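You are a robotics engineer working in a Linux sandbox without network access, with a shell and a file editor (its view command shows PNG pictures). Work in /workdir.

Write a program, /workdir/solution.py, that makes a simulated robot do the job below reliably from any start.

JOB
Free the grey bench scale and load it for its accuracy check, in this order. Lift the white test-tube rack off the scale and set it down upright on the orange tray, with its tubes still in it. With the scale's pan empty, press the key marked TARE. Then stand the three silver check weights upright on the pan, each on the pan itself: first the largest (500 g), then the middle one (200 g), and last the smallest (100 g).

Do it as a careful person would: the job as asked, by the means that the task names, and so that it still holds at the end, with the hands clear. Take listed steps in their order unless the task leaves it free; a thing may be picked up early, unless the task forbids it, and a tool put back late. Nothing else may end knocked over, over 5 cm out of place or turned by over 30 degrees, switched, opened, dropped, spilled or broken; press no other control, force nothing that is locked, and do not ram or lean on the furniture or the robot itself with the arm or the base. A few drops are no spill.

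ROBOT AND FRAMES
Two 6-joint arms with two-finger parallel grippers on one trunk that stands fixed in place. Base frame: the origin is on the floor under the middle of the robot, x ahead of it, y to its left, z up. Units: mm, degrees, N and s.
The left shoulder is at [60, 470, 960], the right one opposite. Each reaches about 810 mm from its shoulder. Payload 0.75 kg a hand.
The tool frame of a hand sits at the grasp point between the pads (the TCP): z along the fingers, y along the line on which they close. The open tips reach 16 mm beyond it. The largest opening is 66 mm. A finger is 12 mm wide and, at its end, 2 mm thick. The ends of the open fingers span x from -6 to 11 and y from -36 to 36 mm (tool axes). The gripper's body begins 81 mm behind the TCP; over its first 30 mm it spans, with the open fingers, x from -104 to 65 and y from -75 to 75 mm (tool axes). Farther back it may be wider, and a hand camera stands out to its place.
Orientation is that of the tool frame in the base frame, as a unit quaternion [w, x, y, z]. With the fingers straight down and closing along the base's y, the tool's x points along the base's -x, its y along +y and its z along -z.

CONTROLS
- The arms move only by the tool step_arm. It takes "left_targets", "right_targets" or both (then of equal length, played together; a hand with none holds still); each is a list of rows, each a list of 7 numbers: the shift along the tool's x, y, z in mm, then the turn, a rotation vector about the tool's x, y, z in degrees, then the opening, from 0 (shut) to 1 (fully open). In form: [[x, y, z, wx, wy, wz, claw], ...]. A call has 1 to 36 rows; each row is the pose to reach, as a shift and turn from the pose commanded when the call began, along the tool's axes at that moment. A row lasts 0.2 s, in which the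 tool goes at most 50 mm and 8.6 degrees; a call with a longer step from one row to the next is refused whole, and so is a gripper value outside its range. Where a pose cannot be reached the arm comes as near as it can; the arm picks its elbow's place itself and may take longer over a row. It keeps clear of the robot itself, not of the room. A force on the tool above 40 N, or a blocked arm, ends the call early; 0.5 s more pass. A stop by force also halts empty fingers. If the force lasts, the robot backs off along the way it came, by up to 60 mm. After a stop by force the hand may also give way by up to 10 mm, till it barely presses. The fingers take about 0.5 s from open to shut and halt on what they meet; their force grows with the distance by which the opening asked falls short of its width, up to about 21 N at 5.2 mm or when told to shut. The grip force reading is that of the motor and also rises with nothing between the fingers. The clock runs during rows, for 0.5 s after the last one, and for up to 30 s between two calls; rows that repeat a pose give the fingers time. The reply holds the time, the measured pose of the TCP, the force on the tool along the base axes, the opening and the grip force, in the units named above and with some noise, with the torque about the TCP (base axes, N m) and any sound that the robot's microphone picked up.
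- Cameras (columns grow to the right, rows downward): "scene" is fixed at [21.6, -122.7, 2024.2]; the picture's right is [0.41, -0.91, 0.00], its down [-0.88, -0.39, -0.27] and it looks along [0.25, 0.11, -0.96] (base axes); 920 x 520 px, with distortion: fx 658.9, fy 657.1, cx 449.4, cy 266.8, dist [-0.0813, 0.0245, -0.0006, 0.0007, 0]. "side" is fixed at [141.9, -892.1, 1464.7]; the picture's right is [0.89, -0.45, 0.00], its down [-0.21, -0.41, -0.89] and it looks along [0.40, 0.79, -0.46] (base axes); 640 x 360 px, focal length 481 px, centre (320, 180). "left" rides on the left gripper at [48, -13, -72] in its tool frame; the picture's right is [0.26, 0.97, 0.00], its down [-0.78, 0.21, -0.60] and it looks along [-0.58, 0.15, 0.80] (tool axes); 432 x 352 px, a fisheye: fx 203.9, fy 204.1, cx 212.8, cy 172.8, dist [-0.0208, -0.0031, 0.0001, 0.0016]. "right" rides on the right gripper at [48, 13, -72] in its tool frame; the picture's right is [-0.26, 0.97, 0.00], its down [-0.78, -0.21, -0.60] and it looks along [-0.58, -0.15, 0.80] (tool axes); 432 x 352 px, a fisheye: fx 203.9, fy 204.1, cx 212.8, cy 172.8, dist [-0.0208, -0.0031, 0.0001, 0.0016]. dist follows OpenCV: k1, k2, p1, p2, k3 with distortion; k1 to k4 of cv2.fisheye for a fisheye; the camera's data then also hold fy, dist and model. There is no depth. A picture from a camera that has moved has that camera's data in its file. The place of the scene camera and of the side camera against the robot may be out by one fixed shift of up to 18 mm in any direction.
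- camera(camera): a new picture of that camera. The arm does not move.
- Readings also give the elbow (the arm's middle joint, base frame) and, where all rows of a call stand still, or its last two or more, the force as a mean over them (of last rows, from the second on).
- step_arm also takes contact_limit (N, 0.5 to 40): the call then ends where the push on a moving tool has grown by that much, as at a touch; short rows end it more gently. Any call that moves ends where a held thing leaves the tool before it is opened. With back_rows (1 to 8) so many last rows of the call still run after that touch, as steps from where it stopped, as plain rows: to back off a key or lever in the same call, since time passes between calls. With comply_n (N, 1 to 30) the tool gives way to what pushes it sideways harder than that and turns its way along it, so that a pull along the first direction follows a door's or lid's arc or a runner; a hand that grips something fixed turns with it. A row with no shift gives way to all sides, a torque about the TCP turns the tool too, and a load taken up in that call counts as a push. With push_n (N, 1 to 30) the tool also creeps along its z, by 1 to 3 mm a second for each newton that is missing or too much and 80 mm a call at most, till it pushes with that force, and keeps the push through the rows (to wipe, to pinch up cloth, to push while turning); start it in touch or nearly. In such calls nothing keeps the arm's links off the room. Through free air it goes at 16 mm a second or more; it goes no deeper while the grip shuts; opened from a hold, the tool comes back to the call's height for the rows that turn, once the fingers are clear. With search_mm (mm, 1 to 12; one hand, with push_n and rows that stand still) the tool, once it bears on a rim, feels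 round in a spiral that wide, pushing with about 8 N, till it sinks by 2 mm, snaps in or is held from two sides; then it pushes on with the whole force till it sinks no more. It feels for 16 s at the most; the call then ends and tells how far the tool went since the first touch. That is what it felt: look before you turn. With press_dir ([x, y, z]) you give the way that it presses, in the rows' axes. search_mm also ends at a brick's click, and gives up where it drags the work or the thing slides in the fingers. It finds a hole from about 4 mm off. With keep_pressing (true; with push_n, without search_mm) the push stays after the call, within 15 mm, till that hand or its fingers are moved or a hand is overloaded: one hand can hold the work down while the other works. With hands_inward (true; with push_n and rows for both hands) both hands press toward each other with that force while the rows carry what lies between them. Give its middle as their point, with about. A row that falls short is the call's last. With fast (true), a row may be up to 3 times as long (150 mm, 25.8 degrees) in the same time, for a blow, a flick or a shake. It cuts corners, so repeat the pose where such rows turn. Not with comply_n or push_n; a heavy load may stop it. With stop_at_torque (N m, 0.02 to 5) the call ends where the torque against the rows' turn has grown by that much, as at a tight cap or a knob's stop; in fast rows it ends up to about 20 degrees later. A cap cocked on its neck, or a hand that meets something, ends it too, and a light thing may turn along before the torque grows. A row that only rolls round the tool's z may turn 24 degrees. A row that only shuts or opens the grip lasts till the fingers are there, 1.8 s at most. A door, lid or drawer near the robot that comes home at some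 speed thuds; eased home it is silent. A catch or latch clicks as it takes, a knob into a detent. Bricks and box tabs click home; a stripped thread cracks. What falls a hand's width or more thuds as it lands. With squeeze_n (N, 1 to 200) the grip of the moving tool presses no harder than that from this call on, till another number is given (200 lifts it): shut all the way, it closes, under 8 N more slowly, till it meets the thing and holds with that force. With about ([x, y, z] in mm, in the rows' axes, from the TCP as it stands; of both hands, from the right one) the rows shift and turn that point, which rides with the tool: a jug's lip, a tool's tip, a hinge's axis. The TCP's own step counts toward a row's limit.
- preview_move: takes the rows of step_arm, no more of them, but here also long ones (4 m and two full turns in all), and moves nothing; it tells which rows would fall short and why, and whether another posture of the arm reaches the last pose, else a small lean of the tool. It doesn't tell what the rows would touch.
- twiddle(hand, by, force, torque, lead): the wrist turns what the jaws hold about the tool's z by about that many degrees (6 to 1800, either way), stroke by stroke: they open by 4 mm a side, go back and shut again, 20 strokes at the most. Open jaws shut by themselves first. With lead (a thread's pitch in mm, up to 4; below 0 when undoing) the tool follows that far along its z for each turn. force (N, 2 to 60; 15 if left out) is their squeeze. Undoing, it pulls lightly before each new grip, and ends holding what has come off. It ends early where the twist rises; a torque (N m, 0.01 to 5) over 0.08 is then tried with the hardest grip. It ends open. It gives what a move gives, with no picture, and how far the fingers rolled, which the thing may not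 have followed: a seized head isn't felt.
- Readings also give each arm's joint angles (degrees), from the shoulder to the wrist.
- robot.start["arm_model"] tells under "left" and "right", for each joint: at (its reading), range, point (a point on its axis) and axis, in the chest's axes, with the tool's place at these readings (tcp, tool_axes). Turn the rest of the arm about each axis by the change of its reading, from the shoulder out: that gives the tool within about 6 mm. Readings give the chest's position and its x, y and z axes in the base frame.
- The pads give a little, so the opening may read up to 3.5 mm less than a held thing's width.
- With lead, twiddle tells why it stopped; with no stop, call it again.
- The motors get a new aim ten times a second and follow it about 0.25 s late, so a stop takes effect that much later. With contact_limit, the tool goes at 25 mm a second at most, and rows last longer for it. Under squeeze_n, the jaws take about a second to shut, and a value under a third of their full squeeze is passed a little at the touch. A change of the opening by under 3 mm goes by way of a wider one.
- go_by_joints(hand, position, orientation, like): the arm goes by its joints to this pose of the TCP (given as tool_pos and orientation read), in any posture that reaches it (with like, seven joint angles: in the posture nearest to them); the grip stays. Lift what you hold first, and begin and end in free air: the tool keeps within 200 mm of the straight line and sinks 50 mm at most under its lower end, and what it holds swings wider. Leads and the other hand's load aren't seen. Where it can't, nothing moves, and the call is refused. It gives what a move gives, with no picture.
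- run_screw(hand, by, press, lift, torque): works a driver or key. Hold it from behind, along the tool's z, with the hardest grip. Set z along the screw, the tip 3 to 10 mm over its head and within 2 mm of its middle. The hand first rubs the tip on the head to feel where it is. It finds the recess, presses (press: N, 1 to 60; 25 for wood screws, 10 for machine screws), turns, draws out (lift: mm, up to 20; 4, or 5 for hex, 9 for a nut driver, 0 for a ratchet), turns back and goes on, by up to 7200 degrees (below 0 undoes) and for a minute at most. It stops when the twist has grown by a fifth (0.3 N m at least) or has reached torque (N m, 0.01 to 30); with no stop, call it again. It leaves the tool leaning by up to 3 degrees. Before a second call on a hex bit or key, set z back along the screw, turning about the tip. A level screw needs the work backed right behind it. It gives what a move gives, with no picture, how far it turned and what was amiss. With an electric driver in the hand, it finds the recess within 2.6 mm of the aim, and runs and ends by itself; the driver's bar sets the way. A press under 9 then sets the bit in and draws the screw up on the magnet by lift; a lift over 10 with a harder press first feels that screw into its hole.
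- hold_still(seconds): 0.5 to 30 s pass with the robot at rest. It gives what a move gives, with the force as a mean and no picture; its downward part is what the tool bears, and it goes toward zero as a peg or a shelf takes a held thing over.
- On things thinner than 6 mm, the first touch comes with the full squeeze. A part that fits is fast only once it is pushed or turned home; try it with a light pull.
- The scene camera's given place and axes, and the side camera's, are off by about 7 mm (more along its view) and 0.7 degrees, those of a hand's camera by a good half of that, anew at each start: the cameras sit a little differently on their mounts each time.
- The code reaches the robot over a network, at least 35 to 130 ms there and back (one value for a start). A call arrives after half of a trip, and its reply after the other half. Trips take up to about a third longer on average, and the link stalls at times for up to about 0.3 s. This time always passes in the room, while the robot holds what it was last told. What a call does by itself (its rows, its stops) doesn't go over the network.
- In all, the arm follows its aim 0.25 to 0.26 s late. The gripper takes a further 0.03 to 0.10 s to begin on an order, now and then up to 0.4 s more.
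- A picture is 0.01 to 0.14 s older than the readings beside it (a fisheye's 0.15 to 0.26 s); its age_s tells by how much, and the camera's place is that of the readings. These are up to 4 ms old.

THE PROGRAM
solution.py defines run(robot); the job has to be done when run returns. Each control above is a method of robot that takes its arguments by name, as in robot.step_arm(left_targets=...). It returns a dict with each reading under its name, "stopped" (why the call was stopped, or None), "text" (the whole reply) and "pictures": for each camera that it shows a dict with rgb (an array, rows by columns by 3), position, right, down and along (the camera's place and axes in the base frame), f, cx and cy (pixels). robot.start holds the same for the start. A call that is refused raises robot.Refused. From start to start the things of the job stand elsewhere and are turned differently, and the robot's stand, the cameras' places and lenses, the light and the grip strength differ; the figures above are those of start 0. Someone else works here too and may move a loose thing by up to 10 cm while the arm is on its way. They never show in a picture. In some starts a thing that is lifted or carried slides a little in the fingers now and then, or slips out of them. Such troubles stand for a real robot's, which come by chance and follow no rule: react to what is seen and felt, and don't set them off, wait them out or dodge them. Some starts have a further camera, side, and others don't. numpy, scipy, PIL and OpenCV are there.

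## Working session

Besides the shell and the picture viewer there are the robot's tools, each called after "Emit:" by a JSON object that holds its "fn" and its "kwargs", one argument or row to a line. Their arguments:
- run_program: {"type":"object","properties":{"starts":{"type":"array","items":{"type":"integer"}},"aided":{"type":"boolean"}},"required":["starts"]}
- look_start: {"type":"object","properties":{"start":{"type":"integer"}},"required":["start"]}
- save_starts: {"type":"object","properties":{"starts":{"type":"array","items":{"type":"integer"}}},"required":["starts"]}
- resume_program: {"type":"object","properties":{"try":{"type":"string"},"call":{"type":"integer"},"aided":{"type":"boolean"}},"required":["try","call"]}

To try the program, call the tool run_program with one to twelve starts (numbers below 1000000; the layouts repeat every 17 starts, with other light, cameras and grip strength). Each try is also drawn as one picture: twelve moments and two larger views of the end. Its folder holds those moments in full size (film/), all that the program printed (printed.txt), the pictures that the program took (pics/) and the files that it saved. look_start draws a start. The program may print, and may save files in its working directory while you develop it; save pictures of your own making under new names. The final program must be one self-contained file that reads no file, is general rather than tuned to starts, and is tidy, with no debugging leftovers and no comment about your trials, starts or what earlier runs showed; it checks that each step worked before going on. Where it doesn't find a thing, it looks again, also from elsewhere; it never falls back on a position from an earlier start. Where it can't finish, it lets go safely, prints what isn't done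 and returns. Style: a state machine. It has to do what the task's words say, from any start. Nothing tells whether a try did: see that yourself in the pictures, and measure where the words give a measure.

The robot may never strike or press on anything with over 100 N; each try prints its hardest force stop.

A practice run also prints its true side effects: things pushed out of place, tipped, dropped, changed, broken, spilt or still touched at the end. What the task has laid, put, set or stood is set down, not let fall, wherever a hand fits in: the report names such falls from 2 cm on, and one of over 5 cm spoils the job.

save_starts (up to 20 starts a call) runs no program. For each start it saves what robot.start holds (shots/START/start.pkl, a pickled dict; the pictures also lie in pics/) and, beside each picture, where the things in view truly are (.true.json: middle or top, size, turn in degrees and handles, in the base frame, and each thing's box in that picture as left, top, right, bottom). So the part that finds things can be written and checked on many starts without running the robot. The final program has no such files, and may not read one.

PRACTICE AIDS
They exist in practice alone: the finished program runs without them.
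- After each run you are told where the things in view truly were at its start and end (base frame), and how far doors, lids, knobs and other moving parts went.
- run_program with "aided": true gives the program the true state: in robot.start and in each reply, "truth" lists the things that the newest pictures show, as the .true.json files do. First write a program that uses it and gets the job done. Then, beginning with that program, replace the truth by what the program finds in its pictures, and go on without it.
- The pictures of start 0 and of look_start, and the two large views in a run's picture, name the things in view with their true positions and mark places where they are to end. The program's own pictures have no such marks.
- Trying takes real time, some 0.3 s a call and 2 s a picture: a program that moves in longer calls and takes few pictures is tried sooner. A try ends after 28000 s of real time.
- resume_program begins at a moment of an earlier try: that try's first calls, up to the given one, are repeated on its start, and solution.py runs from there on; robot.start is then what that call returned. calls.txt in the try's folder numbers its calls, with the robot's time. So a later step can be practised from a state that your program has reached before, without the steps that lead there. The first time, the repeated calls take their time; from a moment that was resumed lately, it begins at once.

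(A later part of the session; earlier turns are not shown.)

View /workdir/dev/a.png

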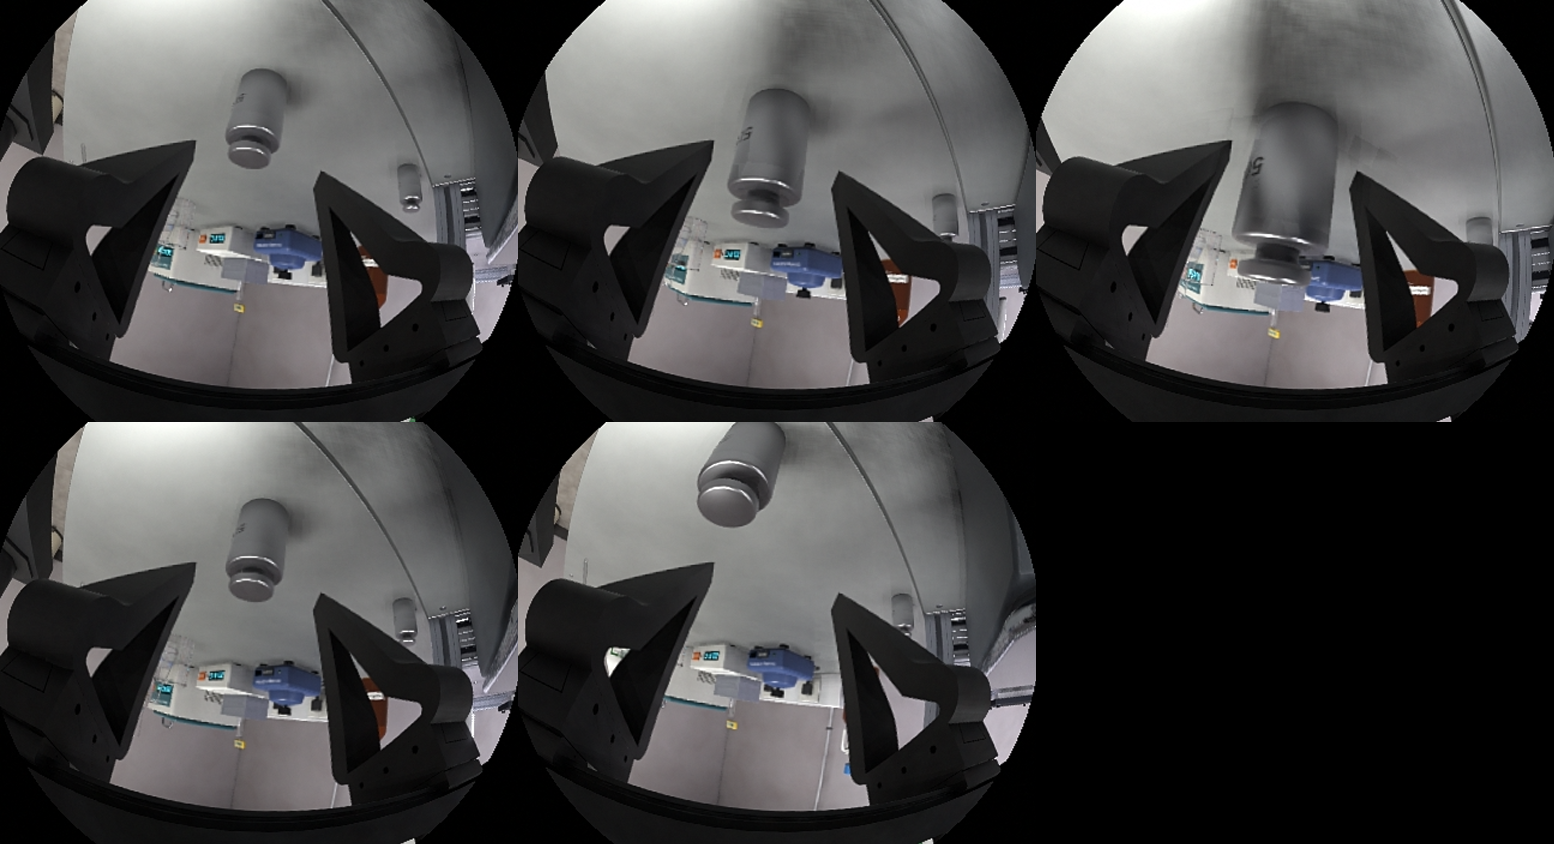

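View /workdir/runs/011_start13/film.png

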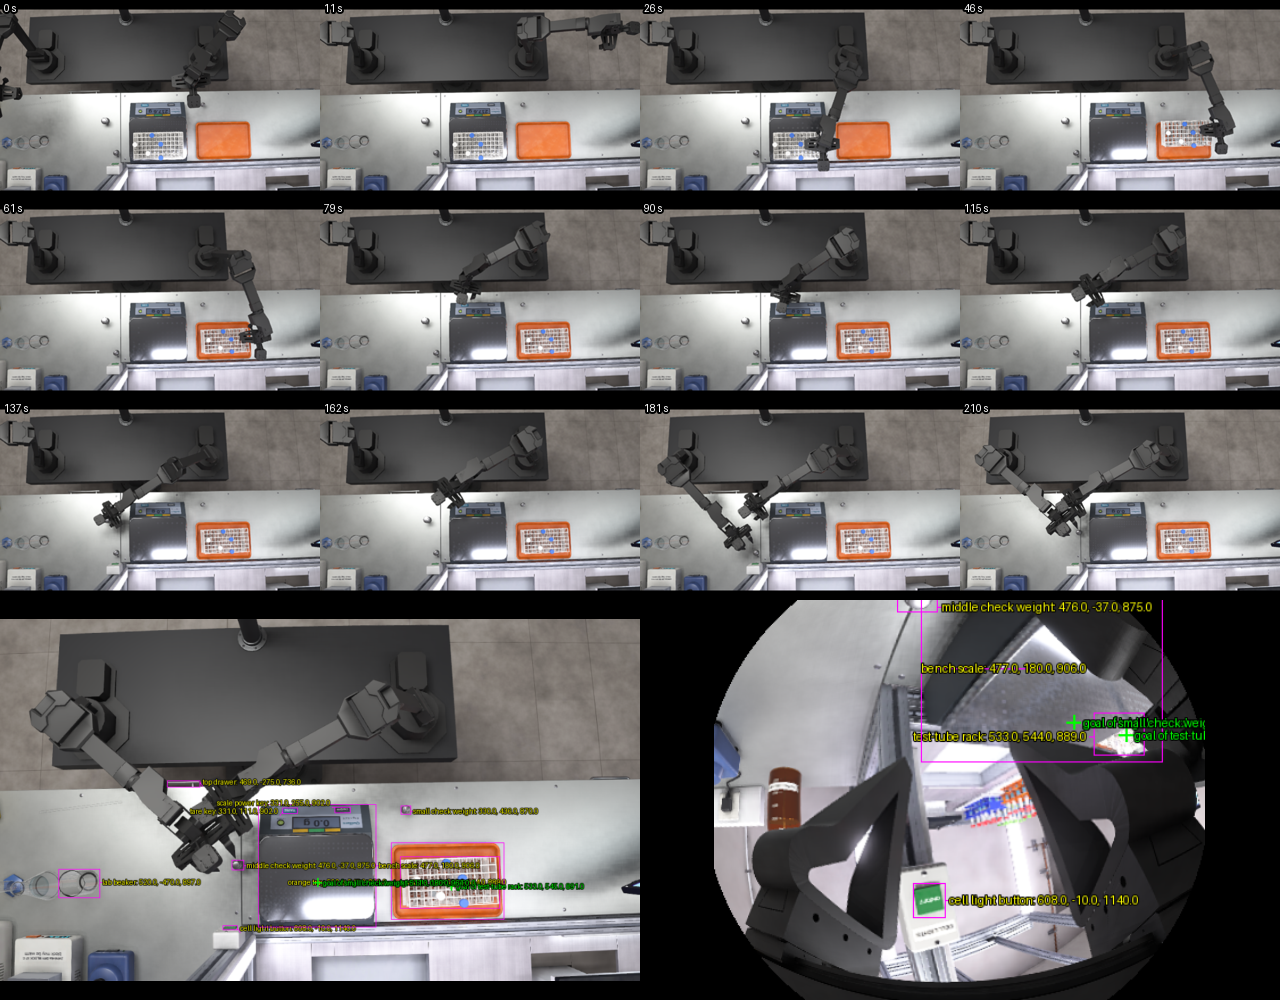

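```bash
cd /workdir; wc -l dev/parts/*.py dev/*.py; cat dev/parts/a_base.py dev/parts/b_fingers.py
```

```text
   152 dev/parts/a_base.py
    57 dev/parts/b_fingers.py
   103 dev/parts/c_rack.py
    51 dev/parts/d_arm.py
   139 dev/parts/e_hand.py
   108 dev/parts/m_plan.py
    42 dev/parts/n_room.py
   123 dev/parts/p_moves.py
   102 dev/aided.py
    18 dev/an1.py
    17 dev/an2.py
    17 dev/an3.py
    19 dev/an4.py
    24 dev/calib.py
    31 dev/cam.py
    20 dev/fing.py
    62 dev/fing2.py
    23 dev/fitrack.py
    27 dev/green.py
    20 dev/handm.py
   775 dev/main.py
    13 dev/mont.py
    18 dev/rect.py
    17 dev/summ.py
    30 dev/t_cal.py
    28 dev/t_plan.py
    20 dev/t_rack.py
    16 dev/x.py
  2072 total
"""Free the bench scale, tare it and load it with its three check weights."""
import contextlib
import itertools

import cv2
import numpy as np
from scipy import ndimage
from scipy.optimize import least_squares
from scipy.spatial.transform import Rotation

# ---------------------------------------------------------------- geometry
# Poses are 4 x 4 matrices; lengths are in mm and angles in degrees.


def pose(rotation=None, position=(0, 0, 0)):
    t = np.eye(4)
    if rotation is not None:
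        t[:3, :3] = rotation
    t[:3, 3] = position
    return t


def shift(x, y, z):
    return pose(None, (x, y, z))


def turn(x, y, z):
    """The turn given by a rotation vector."""
    return pose(Rotation.from_rotvec([x, y, z], degrees=True).as_matrix())


def level(x, y, z, yaw):
    return shift(x, y, z) @ turn(0, 0, yaw)


def inverse(t):
    return pose(t[:3, :3].T, -t[:3, :3].T @ t[:3, 3])


def apply(t, points):
    return np.asarray(points, float) @ t[:3, :3].T + t[:3, 3]


def twist(t):
    """A pose as shift and rotation vector."""
    return np.r_[t[:3, 3], Rotation.from_matrix(t[:3, :3]).as_rotvec(degrees=True)]


def untwist(v):
    return shift(*v[:3]) @ turn(*v[3:])


def gap(a, b):
    """Distance and angle between two poses."""
    v = twist(inverse(a) @ b)
    return np.linalg.norm(v[:3]), np.linalg.norm(v[3:])


def yaw_of(t):
    return np.degrees(np.arctan2(t[1, 0], t[0, 0]))


def tilt_of(t):
    return np.degrees(np.arccos(np.clip(t[2, 2], -1, 1)))


def wrap(angle, period=360):
    return (angle + period / 2) % period - period / 2


def unit(v):
    return v / (np.linalg.norm(v, axis=-1, keepdims=True) + 1e-9)


def lattice(*axes):
    """All combinations of the given coordinates, as an array of points."""
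    return np.stack(np.meshgrid(*axes, indexing="ij"), -1).astype(float)


# ---------------------------------------------------------------- pictures


class View:
    """A picture with its lens and the pose of its camera."""

    def __init__(self, picture, camera_pose=None):
        self.rgb = picture["rgb"].astype(np.float32)
        self.grey = self.rgb.mean(2)
        self.focal = np.array([picture["f"], picture.get("fy", picture["f"])])
        self.centre = np.array([picture["cx"], picture["cy"]])
        self.dist = np.array(picture.get("dist", [0.0] * 5), float)
        self.fisheye = picture.get("model") == "fisheye"
        axes = np.array([picture["right"], picture["down"], picture["along"]]).T
        stated = pose(Rotation.from_matrix(axes).as_matrix(), picture["position"])
        self.pose = stated if camera_pose is None else camera_pose
        self.clear = np.ones(self.grey.shape, np.float32)
        if self.fisheye:
            rows, cols = np.indices(self.grey.shape)
            self.clear[np.hypot(cols - self.centre[0], rows - self.centre[1]) > self.focal[0]] = 0

    def lens(self, points):
        """Pixels of points given in the camera's own frame."""
        xy, z, k = points[..., :2], points[..., 2:], self.dist
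        if self.fisheye:
            r = np.linalg.norm(xy, axis=-1, keepdims=True) + 1e-9
            a = np.minimum(np.arctan2(r, z), 1.5)
            s = a * a
            xy = xy / r * a * (1 + s * (k[0] + s * (k[1] + s * (k[2] + s * k[3]))))
        else:
            xy = np.clip(xy / np.maximum(z, 1e-3), -1.6, 1.6)
            s = (xy * xy).sum(-1, keepdims=True)
            cross = 2 * xy.prod(-1, keepdims=True)
            xy = (xy * (1 + s * (k[0] + s * (k[1] + s * k[4])))
                  + cross * k[[2, 3]] + (s + 2 * xy * xy) * k[[3, 2]])
        return xy * self.focal + self.centre

    def pixels(self, points, frame=None):
        """Pixels of points given in the base frame, or in the frame of a thing."""
        to_camera = inverse(self.pose) if frame is None else inverse(self.pose) @ frame
        return self.lens(apply(to_camera, points))

    def sample(self, image, pixels):
        """Values of an image at pixels; zero outside it."""
        flat = pixels.reshape(-1, 2).astype(np.float32)
        padded = np.resize(flat, (len(flat) // 1024 + 1, 1024, 2))
        values = cv2.remap(image, padded, None, cv2.INTER_LINEAR)
        return values.reshape(-1, *image.shape[2:])[:len(flat)].reshape(pixels.shape[:-1] + image.shape[2:])

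    def hide(self, points, frame=None, margin=2):
        """Marks what lies behind a convex thing as out of view."""
        hull = cv2.convexHull(self.pixels(points, frame).reshape(-1, 2).round().astype(np.int32))
        cv2.fillConvexPoly(self.clear, hull, 0)
        cv2.polylines(self.clear, [hull], True, 0, 2 * margin + 1)

    def shows(self, pixels):
        return self.sample(self.clear, pixels) > 0.99


def fit_pose(residuals, start, sigma):
    """The pose near start with the least residuals; sigma holds the spread of its six parts."""
    sigma = np.array(sigma, float)

    def cost(v):
        return np.r_[residuals(start @ untwist(v * sigma)), v]

    return start @ untwist(least_squares(cost, np.zeros(6), loss="soft_l1", max_nfev=15).x * sigma)


def normals(view, frame, points, tangents):
    """Unit normals, in the picture, of lines that pass through points."""
    along = unit(view.pixels(points + tangents, frame) - view.pixels(points, frame))
    return along[..., ::-1] * [1, -1]


# ---------------------------------------------------------------- the fingers in a hand's picture

FULL_OPENING = 66.0
TIP = np.array([3.9, 0.0, 15.5])  # between the finger ends, in the tool frame


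def finger_section(behind, opening):
    """Corners of the finger on the +y side, so far behind its end: inner back, inner front, outer front, outer back."""
    back, front = -0.75 - 0.347 * behind, 8.66 + 0.208 * behind
    inner, outer = opening / 2 + 0.091 * behind, opening / 2 + 1.5 + 0.411 * behind
    z = TIP[2] - behind
    return np.array([[back, inner, z], [front, inner, z], [front, outer, z], [back, outer, z]])


def mask_fingers(view, tool, opening):
    """Marks what the fingers hide as out of view."""
    sections = np.array([finger_section(behind, opening) for behind in (0, 15, 30, 42, 55, 70, 85)])
    sections[4:, 1:3, 0] += 9  # the knuckle
    for side, k in itertools.product((1, -1), range(len(sections) - 1)):
        view.hide(sections[k:k + 2] * [1, side, 1], tool)


def finger_outline(opening):
    """Points on the outline of both fingers as the hand's camera sees it, and the lines' directions."""
    root, end, far = (finger_section(behind, opening) for behind in (0, 2, 40))
    edges = [(end[0], far[0], 10), (end[2], far[2] * 0.7 + end[2] * 0.3, 8),
             (root[0] + [2, 0, 0], root[1] - [3, 0, 0], 5)]
    points = np.concatenate([np.linspace(a, b, n) for a, b, n in edges])
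    tangents = np.concatenate([np.tile(unit(b - a), (n, 1)) for a, b, n in edges])
    return np.r_[points, points * [1, -1, 1]], np.r_[tangents, tangents * [1, -1, 1]]


def calibrate_mount(picture, stated, opening):
    """The camera's pose in the tool frame, found from the fingers' outline, and the share of it that was seen."""
    view = View(picture, stated)
    root = ndimage.gaussian_filter(np.sqrt(view.grey), 0.7)
    points, tangents = finger_outline(opening)
    cores = np.c_[np.full(len(points), 2.5), np.sign(points[:, 1]) * (opening / 2 + 5), np.full(len(points), -8)]
    normal = normals(view, np.eye(4), points, tangents)
    normal *= np.sign(((view.pixels(points) - view.pixels(cores)) * normal).sum(1))[:, None]

    def edge(pixels):
        rise = view.sample(root, pixels + 0.8 * normal) - view.sample(root, pixels - 0.8 * normal)
        return rise * (view.sample(root, pixels - 2.5 * normal) < 11)

    steps = lattice(*[np.arange(-12, 12.1)] * 3).reshape(-1, 3)
    scores = np.clip(edge(view.pixels(points + steps[:, None])), -1, 2).mean(1) - 0.0005 * (steps ** 2).sum(1)
    tool = shift(*steps[scores.argmax()])
    for reach in (3, 2):
        tries = view.pixels(points, tool) + np.arange(-reach, reach + 0.1, 0.2)[:, None, None] * normal
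        rise = edge(tries)
        found, weight = tries[rise.argmax(0), np.arange(len(points))], np.clip(rise.max(0) / 2, 0, 1) ** 2
        tool = fit_pose(lambda t: ((view.pixels(points, t) - found) * normal).sum(1) * weight / 0.3,
                        tool, [4, 4, 4, 0.2, 0.2, 0.2])
    return inverse(tool) @ stated, np.mean(edge(view.pixels(points, tool)) > 1)
```

```bash
cd /workdir; cat dev/parts/c_rack.py dev/parts/d_arm.py dev/parts/e_hand.py
```

```text
# ---------------------------------------------------------------- the rack
# Its frame lies in the middle of the top deck, with y along its length.

RACK_PITCH = np.array([20.8, 19.83])
RACK_CELLS = np.array([6, 12])
RACK_HALF = RACK_PITCH * RACK_CELLS / 2
RACK_HEIGHT = 70.0


def deck_bars(margin=0):
    """Middles and directions of the bar pieces between the crossings of the top deck."""
    middles, tangents = [], []
    for axis in (0, 1):
        lines = [np.arange(-n / 2 - margin, n / 2 + margin + 0.1) for n in RACK_CELLS]
        lines[axis] = lines[axis][:-1] + 0.5
        xy = lattice(*lines).reshape(-1, 2) * RACK_PITCH
        middles.append(np.c_[xy, np.zeros(len(xy))])
        tangents.append(np.tile(np.eye(3)[axis], (len(xy), 1)))
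    return np.concatenate(middles), np.concatenate(tangents)


def find_bars(view, rack, middles, tangents, reach):
    """Looks across each bar piece for a bright line: gives its place, its contrast and if it is in view."""
    across = np.cross(tangents, [0, 0, 1])
    offsets = np.arange(-reach - 4, reach + 4.1, 0.25)
    points = (middles[:, None, None] + across[:, None, None] * offsets[:, None, None]
              + tangents[:, None, None] * np.linspace(-6, 6, 7)[:, None])
    pixels = view.pixels(points, rack)
    profile = ndimage.gaussian_filter1d(view.sample(view.grey, pixels).mean(2), 2, axis=1)
    ridge = profile[:, 16:-16] - np.maximum(profile[:, 2:-30], profile[:, 30:-2])
    best = ridge.argmax(1)
    contrast = ridge.max(1) * (best > 0) * (best < ridge.shape[1] - 1)
    width = np.abs(((pixels[:, -1, 3] - pixels[:, 0, 3]) * normals(view, rack, middles, tangents)).sum(1))
    seen = view.shows(pixels[:, 12:-12:4]).all((1, 2)) & (width / np.ptp(offsets) > 0.3)
    return middles + across * offsets[16 + best, None], contrast, seen


def align_deck(view, rack, margin, reaches):
    """Refines a pose of the rack on the bars of its top deck."""
    middles, tangents = deck_bars(margin)
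    for reach in reaches:
        found, contrast, seen = find_bars(view, rack, middles, tangents, reach)
        weight = np.clip(contrast / 20, 0, 1) * seen / 0.4
        pixels, normal = view.pixels(found, rack), normals(view, rack, found, tangents)
        rack = fit_pose(lambda t: ((view.pixels(middles, t) - pixels) * normal).sum(1) * weight,
                        rack, [10, 10, 10, 3, 3, 3])
    return rack


def deck_ridges(view, rack, half):
    """Points of bright lines in the plane of the top deck: those along y, and those along x."""
    plane = lattice(np.arange(-half[0], half[0]), np.arange(-half[1], half[1]), [0])[:, :, 0]
    pixels = view.pixels(plane, rack)
    flat = view.sample(view.grey, pixels)
    seen = ndimage.minimum_filter(view.shows(pixels), 9, mode="constant")
    for axis in (0, 1):
        smooth = ndimage.gaussian_filter(flat, np.roll([0.7, 2.5], axis))
        ridge = (smooth - np.maximum(np.roll(smooth, 4, axis), np.roll(smooth, -4, axis))) * seen
        crest = (ridge == ndimage.maximum_filter1d(ridge, 7, axis)) & (ridge > 5)
        crest &= np.indices(crest.shape)[1 - axis] % 4 == 0
        yield plane[crest], np.minimum(ridge[crest], 30)


def lock_on_grid(view, rack, lean, rise):
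    """Poses near a guess in which the bright lines repeat best with the pitch of the deck."""
    eye = apply(inverse(rack), view.pose[:3, 3])
    leans = np.linspace(-lean, lean, 2 * int(lean / 1.5) + 1)
    turns = Rotation.from_rotvec(lattice(leans, leans, leans).reshape(-1, 3), degrees=True).as_matrix()
    heights = eye[2] + np.arange(-rise, rise + 1, 3.0)
    waves = []
    for axis, (points, weight) in enumerate(deck_ridges(view, rack, RACK_HALF + 25)):
        rays = np.einsum("tij,pj->tip", turns, points - eye)
        slope = (-2 * np.pi / RACK_PITCH[axis] * rays[:, axis] / rays[:, 2]).astype(np.float32)
        waves.append(np.stack([np.cos(slope * np.float32(h)) @ weight + 1j * (np.sin(slope * np.float32(h)) @ weight)
                               for h in heights], 1))
    power = (np.abs(waves[0]) * np.abs(waves[1])).reshape(*[len(leans)] * 3, -1)
    peaks = np.flatnonzero(power == ndimage.maximum_filter(power, 3))
    for peak in peaks[np.argsort(-power.flat[peaks])[:3]]:
        t, h = divmod(peak, len(heights))
        xy = np.array([-np.angle(wave[t, h]) for wave in waves]) / (2 * np.pi) * RACK_PITCH
        xy += np.round((eye[:2] - xy) / RACK_PITCH) * RACK_PITCH
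        yield rack @ shift(*eye) @ pose(turns[t].T) @ shift(*-xy, -heights[h])


def count_cells(view, rack):
    """Moves a pose by whole cells till its outline is the deck's; gives it, its score and its lead."""
    middles, tangents = deck_bars(3)
    _, contrast, seen = find_bars(view, rack, middles, tangents, 1.5)
    evidence = (np.clip(contrast / 16, 0, 1) - 0.4) * seen
    steps = lattice(np.arange(-3, 4), np.arange(-3, 4)).reshape(-1, 2) * RACK_PITCH
    inside = (np.abs(middles[None, :, :2] - steps[:, None]) < RACK_HALF + 1).all(2)
    scores = inside @ evidence
    second, best = np.argsort(scores)[-2:]
    return rack @ shift(*steps[best], 0), scores[best], scores[best] - scores[second]


def locate_rack(view, guess, lean, rise):
    """The pose of the rack in a hand's picture, or None."""
    found = [count_cells(view, align_deck(view, rack, 0, [4, 2.5])) for rack in lock_on_grid(view, guess, lean, rise)]
    rack, score, lead = max(found, key=lambda f: f[1])
    return align_deck(view, rack, 0, [3, 2]), score, lead


# ---------------------------------------------------------------- the arms
# Joints: waist, shoulder, elbow, forearm roll, wrist pitch, hand roll, all counted as on the right arm.

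UPPER_ARM = np.array([60.0, 0.0, 300.0])
FOREARM = 300.0
HAND_LENGTH = 200.0
JOINT_RANGE = np.array([[-175, 175], [-104, 70], [2, 178], [-175, 175], [-105, 126], [-175, 175]])
JOINT_FRICTION = np.array([0.2, 0.9, 0.55, 0.15, 0.25, 0.2])  # how far a moving joint trails its command
JOINT_SAG = np.array([0.0, 1.0, 0.3, 0.0, 0.0, 0.0])


def about(axis, angles):
    """Rotation matrices about a coordinate axis, for an array of angles."""
    c, s = np.cos(np.radians(angles)), np.sin(np.radians(angles))
    i, j = (axis + 1) % 3, (axis + 2) % 3
    r = np.zeros(np.shape(angles) + (3, 3))
    r[..., axis, axis], r[..., i, i], r[..., j, j], r[..., j, i], r[..., i, j] = 1, c, c, s, -s
    return r


def forward(shoulder, q):
    """Tool poses, elbows and wrists for an array of joint angles."""
    upper = about(2, q[..., 0]) @ about(1, q[..., 1])
    fore = upper @ about(1, q[..., 2])
    elbow = shoulder + upper @ UPPER_ARM
    wrist = elbow + FOREARM * fore[..., 2]
    tool = np.tile(np.eye(4), q.shape[:-1] + (1, 1))
    tool[..., :3, :3] = fore @ about(2, q[..., 3]) @ about(1, q[..., 4]) @ about(2, q[..., 5])
    tool[..., :3, 3] = wrist + HAND_LENGTH * tool[..., :3, 2]
    return tool, elbow, wrist


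def backward(shoulder, tool):
    """Joint angles, with the elbow up and the wrist bent forward, for an array of tool poses; NaN out of reach."""
    wrist = tool[..., :3, 3] - HAND_LENGTH * tool[..., :3, 2] - shoulder
    out, span, upper = np.hypot(wrist[..., 0], wrist[..., 1]), np.linalg.norm(wrist, axis=-1), np.linalg.norm(UPPER_ARM)
    slope = np.arctan2(out, wrist[..., 2])
    with np.errstate(invalid="ignore"):
        lift = slope - np.arccos((upper ** 2 + span ** 2 - FOREARM ** 2) / (2 * upper * span))
        drop = slope + np.arccos((FOREARM ** 2 + span ** 2 - upper ** 2) / (2 * FOREARM * span))
    waist, lift = np.arctan2(wrist[..., 1], wrist[..., 0]), lift - np.arctan2(UPPER_ARM[0], UPPER_ARM[2])
    m = np.swapaxes(about(2, np.degrees(waist)) @ about(1, np.degrees(drop)), -1, -2) @ tool[..., :3, :3]
    return np.degrees(np.stack([waist, lift, drop - lift, np.arctan2(m[..., 1, 2], m[..., 0, 2]),
                                np.arccos(np.clip(m[..., 2, 2], -1, 1)), np.arctan2(m[..., 2, 1], -m[..., 2, 0])], -1))


def reading_pose(reply, name):
    w, x, y, z = reply[name + "_orientation"]
    return pose(Rotation.from_quat([x, y, z, w]).as_matrix(), reply[name + "_tool_pos"])


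class Trouble(Exception):
    """A step did not work."""


class Link:
    """The robot, and the newest readings that it gave."""

    def __init__(self, robot):
        self.robot, self.readings = robot, robot.start

    def step(self, name, rows):
        self.readings = self.robot.step_arm(**{name + "_targets": rows})
        return self.readings["stopped"]

    def picture(self, camera):
        return self.robot.camera(camera=camera)["pictures"][camera]


class Hand:
    """One arm with its gripper and camera. Its poses are the readings, corrected by what it has seen."""

    def __init__(self, link, name):
        self.link, self.name = link, name
        start = link.robot.start
        self.base = np.add(start["chest position"], start["arm_model"][name]["point"][1])
        self.shoulder = self.base  # where the arm stands as the scene camera has it
        self.bias = np.zeros(6)  # true joint angles less their readings
        self.sightings = {}
        self.aim, self.claw, self.sag = self.joints, 1.0, JOINT_SAG
        self.stated_mount = inverse(reading_pose(start, name)) @ View(start["pictures"][name]).pose
        self.mount, self.mount_quality = calibrate_mount(start["pictures"][name], self.stated_mount, self.width)

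    @property
    def joints(self):
        mirror = np.array([-1, 1, 1, -1, 1, -1]) if self.name == "left" else 1
        coarse = np.delete(self.link.readings[self.name + "_joint angles"], 2) * mirror
        fine = backward(self.base, reading_pose(self.link.readings, self.name))
        return fine if np.abs(fine - coarse).max() < 2 else coarse

    @property
    def width(self):
        return self.link.readings[self.name + "_grip_width"]

    @property
    def tool(self):
        return forward(self.shoulder, self.joints + self.bias)[0]

    def solve(self, tool):
        """The joint readings at which the tool is at a pose."""
        return backward(self.shoulder, tool) - self.bias

    def send(self, aims, claws):
        """Plays joint aims as rows."""
        while len(aims):
            steps = inverse(forward(self.base, self.aim)[0]) @ forward(self.base, np.array(aims[:36]))[0]
            rows = [[*map(float, twist(step)), float(claw)] for step, claw in zip(steps, claws)]
            rows = list(itertools.takewhile(lambda row: np.linalg.norm(row[3:6]) < 160, rows))
            stopped = self.link.step(self.name, rows)
            self.aim, self.claw = aims[len(rows) - 1], rows[-1][6]
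            aims, claws = aims[len(rows):], claws[len(rows):]
            if stopped:
                self.aim = self.joints - self.sag
                raise Trouble(f"the {self.name} hand was stopped: {stopped}")

    def follow(self, tools, speed):
        """Moves through tool poses at so many mm a second, leading each joint by its friction and sag."""
        path = np.vstack([self.joints, self.solve(tools)])
        if np.isnan(path).any():
            raise Trouble(f"the {self.name} hand cannot reach that far")
        trail = path[0] - self.aim
        self.sag = np.clip(self.sag, trail - 1.3 * JOINT_FRICTION, trail + 1.3 * JOINT_FRICTION)
        low, high = np.minimum(trail, self.sag - JOINT_FRICTION), np.maximum(trail, self.sag + JOINT_FRICTION)
        lengths = [max(distance, 6.5 * angle) + 1e-6 for distance, angle in map(gap, [self.tool, *tools], tools)]
        way = np.r_[0, np.cumsum(lengths)]
        phase = np.linspace(0, 1, int(way[-1] * 1.5 / (0.2 * speed)) + 2)
        eased = way[-1] * phase ** 2 * (3 - 2 * phase)
        path = np.stack([np.interp(eased, way, column) for column in path.T], 1)
        aims = []
        for last, q in zip(path, path[1:]):
            trail = np.clip(trail - 1.2 * (q - last), low, high)
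            aims.append(q - trail)
        self.send(aims + aims[-1:], [self.claw] * len(path))

    def move(self, goal, speed=100):
        """Moves straight to a pose."""
        here = self.tool
        step = twist(inverse(here) @ goal)
        count = int(max(np.linalg.norm(step[:3]) / 10, np.linalg.norm(step[3:]) / 3)) + 1
        self.follow(np.array([here @ untwist(step * k / count) for k in range(1, count + 1)]), speed)

    def settle(self, goal, tolerance=1.0, speed=60):
        """Moves to a pose and corrects what the soft joints leave over."""
        for _ in range(6):
            self.move(goal, speed)
            distance, angle = gap(self.tool, goal)
            if distance < tolerance and angle < tolerance:
                break

    def grip(self, opening, rows=3):
        """Opens or shuts the fingers to so many mm."""
        claws = np.linspace(self.claw, opening / FULL_OPENING, rows + 1)[1:]
        self.send([self.aim] * (rows + 2), [*claws, claws[-1], claws[-1]])

    def feel(self, direction, reach):
        """Creeps along a direction till the hand stays behind; tells whether it did within reach."""
        for _ in range(int(reach / 3)):
            before = self.tool
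            self.move(shift(*3 * np.array(direction)) @ before, 20)
            if (self.tool - before)[:3, 3] @ direction < 1.2:
                return True
        return False

    def look(self):
        picture = self.link.picture(self.name)
        if self.mount_quality < 0.95 and self.claw > 0.5:
            mount, quality = calibrate_mount(picture, self.stated_mount, self.width)
            if quality > self.mount_quality:
                self.mount, self.mount_quality = mount, quality
        view = View(picture, self.tool @ self.mount)
        mask_fingers(view, self.tool, self.width)
        return view

    def learn(self, name, seen, known, spread):
        """Corrects the readings from a thing just seen whose pose is known to a spread; gives its pose after that."""
        relative = inverse(self.tool) @ seen
        self.sightings[name] = self.joints, relative, inverse(known), np.array(spread)

        def misfit(v):
            shoulder = self.base + [*v[6:], 0]
            errors = [twist(reference @ forward(shoulder, joints + v[:6])[0] @ thing) / sigma
                      for joints, thing, reference, sigma in self.sightings.values()]
            astray = forward(self.base, self.joints + v[:6])[0] - forward(self.base, self.joints)[0]
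            return np.concatenate(errors + [v / [1.5, 0.8, 0.8, 3, 2.5, 4, 15, 15], astray[:3, 3] / 7])

        best = least_squares(misfit, np.r_[self.bias, (self.shoulder - self.base)[:2]], loss="soft_l1", f_scale=2).x
        self.bias, self.shoulder = best[:6], self.base + [*best[6:], 0]
        return self.tool @ relative
```

```bash
cd /workdir; cat dev/parts/m_plan.py dev/parts/n_room.py dev/parts/p_moves.py
```

```text
# ---------------------------------------------------------------- planning
# A stance is a tool pose whose closing line is level: the fingers lean from straight down toward a heading.

DOWN = pose(np.diag([-1.0, 1.0, -1.0]))
HAND_BLOCKS = [((-22, -75, -111), (22, 75, -81)), ((-104, -24, -135), (-22, 24, -81)),
               ((30, -28, -95), (65, 28, -62)), ((-35, -40, -225), (35, 40, -111))]


def stance(position, heading, lean):
    """Tool poses for arrays of positions, headings and leans."""
    rotation = about(2, heading) @ about(1, -np.asarray(lean, float)) @ DOWN[:3, :3]
    tool = np.tile(np.eye(4), np.broadcast_shapes(rotation.shape[:-2], np.shape(position)[:-1]) + (1, 1))
    tool[..., :3, :3], tool[..., :3, 3] = rotation, position
    return tool


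def block_points(low, high, spacing=28):
    """Points all over a block."""
    return lattice(*[np.linspace(a, b, int((b - a) / spacing) + 2) for a, b in zip(low, high)]).reshape(-1, 3)


def block_planes(frame, low, high):
    """The faces of a block, as rows that give a point's distance outside each."""
    return np.c_[np.r_[np.eye(3), -np.eye(3)], np.r_[np.negative(high), low]] @ inverse(frame)


def hand_points(opening):
    finger = np.concatenate([finger_section(behind, opening) for behind in (0, 18, 36, 54, 72)])
    return np.concatenate([finger, finger * [1, -1, 1]] + [block_points(*block) for block in HAND_BLOCKS])


def strain(hand, tools):
    """How awkward tool poses are for an arm: over 1000 at its limits, and infinite beyond them."""
    q = hand.solve(tools)
    _, elbow, wrist = forward(hand.shoulder, q)
    span = np.linalg.norm(wrist - hand.shoulder, axis=-1)
    corners = np.array([[-104, 0, -135, 1], [65, 0, -95, 1], [0, 75, -111, 1], [0, -75, -111, 1], [0, 0, 15, 1]])
    corners = np.einsum("...ij,pj->...pi", tools[..., :3, :], corners)
    forearm, offset = unit(elbow - wrist)[..., None, :], corners - wrist[..., None, :]
    off_arm = np.linalg.norm(offset - forearm * np.maximum((offset * forearm).sum(-1, keepdims=True), 0), axis=-1)
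    off_base = np.linalg.norm((corners - hand.shoulder)[..., :2], axis=-1)
    leeway = np.minimum(q - JOINT_RANGE[:, 0], JOINT_RANGE[:, 1] - q).min(-1)
    easy = (leeway > 4) & (span < 599) & (q[..., 4] > 15) & (off_arm.min(-1) > 55) & (off_base.min(-1) > 115)
    cost = (np.maximum(span - 560, 0) / 25) ** 2 + (np.maximum(230 - span, 0) / 30) ** 2
    cost += (q[..., 3] / 70) ** 2 + (q[..., 5] / 130) ** 2 + 1000 * ~easy
    return np.where(leeway > -2, cost, np.inf)


def crowding(hand, tools, points, solids, margin):
    """How near the arm and points that ride with the tool come to solids: a cost and the least distance."""
    _, elbow, wrist = forward(hand.shoulder, np.nan_to_num(hand.solve(tools)))
    links = np.concatenate([np.linspace(wrist, elbow, 11, axis=-2), np.linspace(elbow, hand.shoulder, 8, axis=-2)[..., 1:4, :]], -2)
    aside = 22 * unit(np.cross(wrist - hand.shoulder, [0, 0, 1]))[..., None, :]
    world = np.concatenate([points @ np.swapaxes(tools[..., :3, :3], -1, -2) + tools[..., None, :3, 3],
                            links + aside - [0, 0, 32], links - aside - [0, 0, 32]], -2)
    cost, least = np.zeros(tools.shape[:-2]), np.full(tools.shape[:-2], np.inf)
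    for planes in solids:
        distance = (world @ planes[:, :3].T + planes[:, 3]).max(-1)
        cost = cost + 10 * (np.maximum(1 - distance / margin, 0) ** 4).sum(-1)
        least = np.minimum(least, distance.min(-1))
    return cost, least


def rate(hand, ways, points, solids, margin=25):
    """The cost of each of several ways, given as rows of tool poses."""
    cost = strain(hand, ways).max(-1)
    able = cost < 1000
    if able.any():
        near, least = crowding(hand, ways[able], points, solids, margin)
        cost[able] += near.max(-1) + 1000 * (least.min(-1) < 2)
    return cost


def polar(hand, tool):
    """A stance as distance and bearing from the shoulder, height, heading off that bearing, and lean."""
    x, y, z = tool[:3, 3] - hand.shoulder * [1, 1, 0]
    bearing, heading = np.degrees(np.arctan2(y, x)), np.degrees(np.arctan2(-tool[0, 1], tool[1, 1]))
    fingers = about(2, -heading) @ tool[:3, 2]
    return np.array([np.hypot(x, y), bearing, z, wrap(heading - bearing), np.degrees(np.arctan2(fingers[0], -fingers[2]))])


def from_polar(hand, values):
    radius, bearing, z, heading, lean = np.moveaxis(values, -1, 0)
    position = np.stack([radius * np.cos(np.radians(bearing)), radius * np.sin(np.radians(bearing)), z], -1)
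    return stance(position + hand.shoulder * [1, 1, 0], heading + bearing, lean)


def route(hand, goal, points, solids):
    """Tool poses along a free way to a stance: up and back as far as need be, across, and down again."""
    first, last = polar(hand, hand.tool), polar(hand, goal)
    ways = []
    for rise, pull_first, pull_last in itertools.product((-40, 0, 40, 90, 150), (0, 50, 130), (0, 50, 130)):
        stops = np.array([first, first, last, last])
        stops[1:3, 2] = np.maximum(stops[1:3, 2], max(first[2], last[2]) + rise)
        stops[1:3, 0] -= pull_first, pull_last
        ways.append(np.concatenate([np.linspace(a, b, n + 1)[1:] for a, b, n in zip(stops, stops[1:], (5, 20, 5))]))
    ways = from_polar(hand, np.array(ways))
    length = np.linalg.norm(np.diff(ways[..., :3, 3], axis=1), axis=-1).sum(1)
    length += np.linalg.norm(ways[:, 0, :3, 3] - hand.tool[:3, 3], axis=-1)
    near, least = crowding(hand, ways, points, solids, 50)
    allowed = min(2, crowding(hand, np.array([hand.tool, goal]), points, solids, 50)[1].min() - 2)
    cost = length / 150 + near.mean(1) + 0.1 * strain(hand, ways).mean(1)
    cost[least.min(1) < allowed] = np.inf
    if np.isinf(cost.min()):
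        raise Trouble(f"no free way for the {hand.name} hand")
    return ways[cost.argmin()]


# ---------------------------------------------------------------- what is known of the bench

BENCH = 850.0
BENCH_DEPTH = 392.0
PAN_TOP = 961.0
PAN_HALF = np.array([105.0, 140.0])
TRAY_HALF = np.array([103.5, 154.5])
TRAY_RIM = 869.0
TRAY_FLOOR = 853.0
KEY = shift(-181, -69, -57) @ turn(0, -35, 0)  # the face of the TARE key in the frame of the pan
RACK_BLOCK = (-64, -125, -RACK_HEIGHT), (64, 125, 0)
WEIGHTS = {"large": (37.0, 69.0), "middle": (27.0, 51.0), "small": (21.0, 40.0)}  # diameter and height


def weight_block(size):
    diameter, height = WEIGHTS[size]
    return (-diameter / 2, -diameter / 2, 0), (diameter / 2, diameter / 2, height)


class Room:
    """The poses of the things, as last seen."""

    def __init__(self):
        self.pan = self.tray = self.rack = None
        self.weights = {}
        self.front = None  # x of the bench's front edge

    def solids(self, without=()):
        """Everything that a hand has to keep off, as convex solids."""
        back = shift(self.front + BENCH_DEPTH, 0, BENCH)
        slope = block_planes(self.pan @ KEY, (0, 0, 0), (0, 0, 0))[2]
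        named = {"bench": block_planes(shift(0, 0, BENCH), (0, 0, 0), (0, 0, 0))[2:3],
                 "frame": block_planes(back, (0, 0, 0), (0, 0, 0))[3:4],
                 "switch box": block_planes(back, (-30, -2000, 250), (50, 2000, 342)),
                 "scale": np.vstack([block_planes(self.pan, (-200, -147, -150), (122, 147, -14)), slope]),
                 "pan": block_planes(self.pan, (*-PAN_HALF, -30), (*PAN_HALF, 0)),
                 "tray": block_planes(self.tray, (*-TRAY_HALF, -50), (*TRAY_HALF, 0)),
                 "rack": block_planes(self.rack, RACK_BLOCK[0], (64, 125, 55))}
        named.update({size: block_planes(place, *weight_block(size)) for size, place in self.weights.items()})
        return [planes for name, planes in named.items() if name not in without]


# ---------------------------------------------------------------- choosing grips

PINCH_OPENING = 54.0
PINCH_DEPTH = 13.0
STANDOFF = 75.0
PLAY = 20.0  # how much wider than a weight the fingers open


def pinch(end, facing, lean):
    """The tool in the rack's frame, its tips level with the deck: one outside an end plate, one over the third cell."""
    column = -RACK_PITCH[0] / 2 * np.cos(np.radians(facing))
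    return stance([column, end * 99.5, 0], facing, lean) @ shift(*-TIP)


def raised(tools, heights):
    """Rows of copies of poses at several heights above them."""
    return np.stack([shift(0, 0, height) @ tools for height in heights], -3)


def rate_pinch(hand, room, rack, grip, heights):
    return rate(hand, raised(rack @ grip, heights)[None], hand_points(PINCH_OPENING),
                room.solids(("rack", "switch box")))[0]


def plan_rack(hands, room):
    """The legs of the rack's way to the tray, each a hand, its grip and the pose in which it gives the rack up."""
    beds = [room.tray @ level(0, 0, TRAY_FLOOR + RACK_HEIGHT - TRAY_RIM, yaw) for yaw in (0, 180)]
    grips = {key: pinch(*key) for key in itertools.product((-1, 1), (0, 180), (-10, 0, 7, 14))}
    picks, drops = {}, {}
    for hand, (key, grip) in itertools.product(hands, grips.items()):
        leaning = (key[2] / 10) ** 2
        picks[hand, key] = leaning + rate_pinch(hand, room, room.rack, grip, (0, 30, 60))
        drops[hand, key] = min(((leaning + rate_pinch(hand, room, bed, grip, (0, 40, 80)), bed) for bed in beds),
                               key=lambda drop: drop[0])
    plans = [(picks[who] + drops[who][0], [(who[0], grips[who[1]], drops[who][1])]) for who in picks]
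    for x, y, yaw in itertools.product((340, 400), (-40, 0, 40), (0, 180)):
        meeting = level(x, y, PAN_TOP + RACK_HEIGHT + 22, yaw)
        there = {who: rate_pinch(who[0], room, meeting, grips[who[1]], (0, 60)) for who in picks
                 if min(picks[who], drops[who][0]) < 1000}
        for giver, taker in itertools.product(there, there):
            if giver[0] is not taker[0] and giver[1][0] != taker[1][0]:
                cost = 12 + picks[giver] + there[giver] + there[taker] + drops[taker][0]
                plans.append((cost, [(giver[0], grips[giver[1]], meeting), (taker[0], grips[taker[1]], drops[taker][1])]))
    cost, legs = min(plans, key=lambda plan: plan[0])
    if cost > 1000:
        raise Trouble("the rack or the tray is out of reach")
    return legs


def weight_grip(size, heading, lean):
    """The tool in the frame of a standing weight, its tips a little past the middle of the body."""
    return stance([0, 0, 0.2 * WEIGHTS[size][1] + 13], heading, lean) @ shift(-TIP[0], 0, 6 - TIP[2])


def standing_off(tools):
    """Poses a way back along the fingers, and above the weights."""
    back = tools @ shift(0, 0, -STANDOFF)
    back[..., 2, 3] = np.maximum(back[..., 2, 3], BENCH + 110)
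    return back


def approach(tools):
    """Rows of poses on the way between grips and their standoffs."""
    return np.stack([tools, shift(0, 0, 15) @ tools, tools @ shift(0, 0, -35), standing_off(tools)], -3)


def plan_spot(hand, room, size, lean, reserved):
    """The best place on the pan for a weight held at a lean, off the reserved points: its cost and the tool pose."""
    diameter, height = WEIGHTS[size]
    spots = np.array([room.pan @ shift(*spot) for spot in lattice([-60, -20, 20], np.linspace(-90, 90, 5), [0]).reshape(-1, 3)])
    tools = (spots[:, None] @ weight_grip(size, np.arange(0, 360, 22.5), lean)).reshape(-1, 4, 4)
    points = np.r_[hand_points(diameter + PLAY), block_points((-8, -8, 0), (16, 8, 10))]
    cost = rate(hand, approach(tools), points, room.solids((size, "pan")), 35).reshape(len(spots), -1)
    cost += (np.linalg.norm(spots[:, :2, 3] - room.pan[:2, 3], axis=1)[:, None] / 110) ** 2
    low = reserved[reserved[:, 2] < PAN_TOP + height + 20]
    if len(low):
        apart = np.linalg.norm(spots[:, None, :2, 3] - low[:, :2], axis=-1).min(1) - diameter / 2
        cost += 200 * np.maximum(1 - apart[:, None] / 40, 0) ** 4
    return cost.min(), tools[cost.argmin()]


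def plan_weight(hands, room, size, reserved):
    """The hand that best moves a weight, and the tool poses in which it takes it and sets it down."""
    options = []
    for hand, lean in itertools.product(hands, (-24, -12, 0, 12, 24, 36, 44, 52)):
        tools = room.weights[size] @ weight_grip(size, np.arange(0, 360, 7.5), lean)
        cost = rate(hand, approach(tools), hand_points(WEIGHTS[size][0] + PLAY), room.solids((size,)))
        options.append((cost.min() + ((lean - 12) / 25) ** 2, hand, lean, tools[cost.argmin()]))
    best, plan = 1000, None
    for cost, hand, lean, tool in sorted(options, key=lambda option: option[0]):
        if cost < best:
            more, spot = plan_spot(hand, room, size, lean, reserved)
            if cost + more < best:
                best, plan = cost + more, (hand, tool, spot)
    if plan is None:
        raise Trouble(f"the {size} weight is out of reach")
    return plan


def reserve(hands, room, sizes):
    """Points over the pan that the hands will need when they bring these later weights."""
    reserved = np.zeros((0, 3))
    for size in reversed(sizes):
        with contextlib.suppress(Trouble, KeyError):
            spot = plan_weight(hands, room, size, reserved)[2]
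            reserved = np.concatenate([reserved] + [apply(tool, hand_points(WEIGHTS[size][0] + PLAY))
                                                    for tool in approach(spot)])
    return reserved


def plan_key(hands, room):
    """The hand that best presses the TARE key, and its tool in the key's frame as it touches."""
    headings, leans = lattice(np.arange(-60, 61, 15), [0, 12, 24, 35]).reshape(-1, 2).T
    tools = room.pan @ stance(KEY[:3, 3], headings, leans) @ shift(*-TIP)
    ways = np.stack([tools, standing_off(tools)], 1)
    slant = np.degrees(np.arccos(np.clip(-tools[:, :3, 2] @ (room.pan @ KEY)[:3, 2], -1, 1)))
    costs = np.array([rate(hand, ways, hand_points(0)[40:], room.solids()) + (slant / 20) ** 2 for hand in hands])
    if costs.min() > 1000:
        raise Trouble("the TARE key is out of reach")
    which, index = np.unravel_index(costs.argmin(), costs.shape)
    return hands[which], inverse(room.pan @ KEY) @ tools[index]
```

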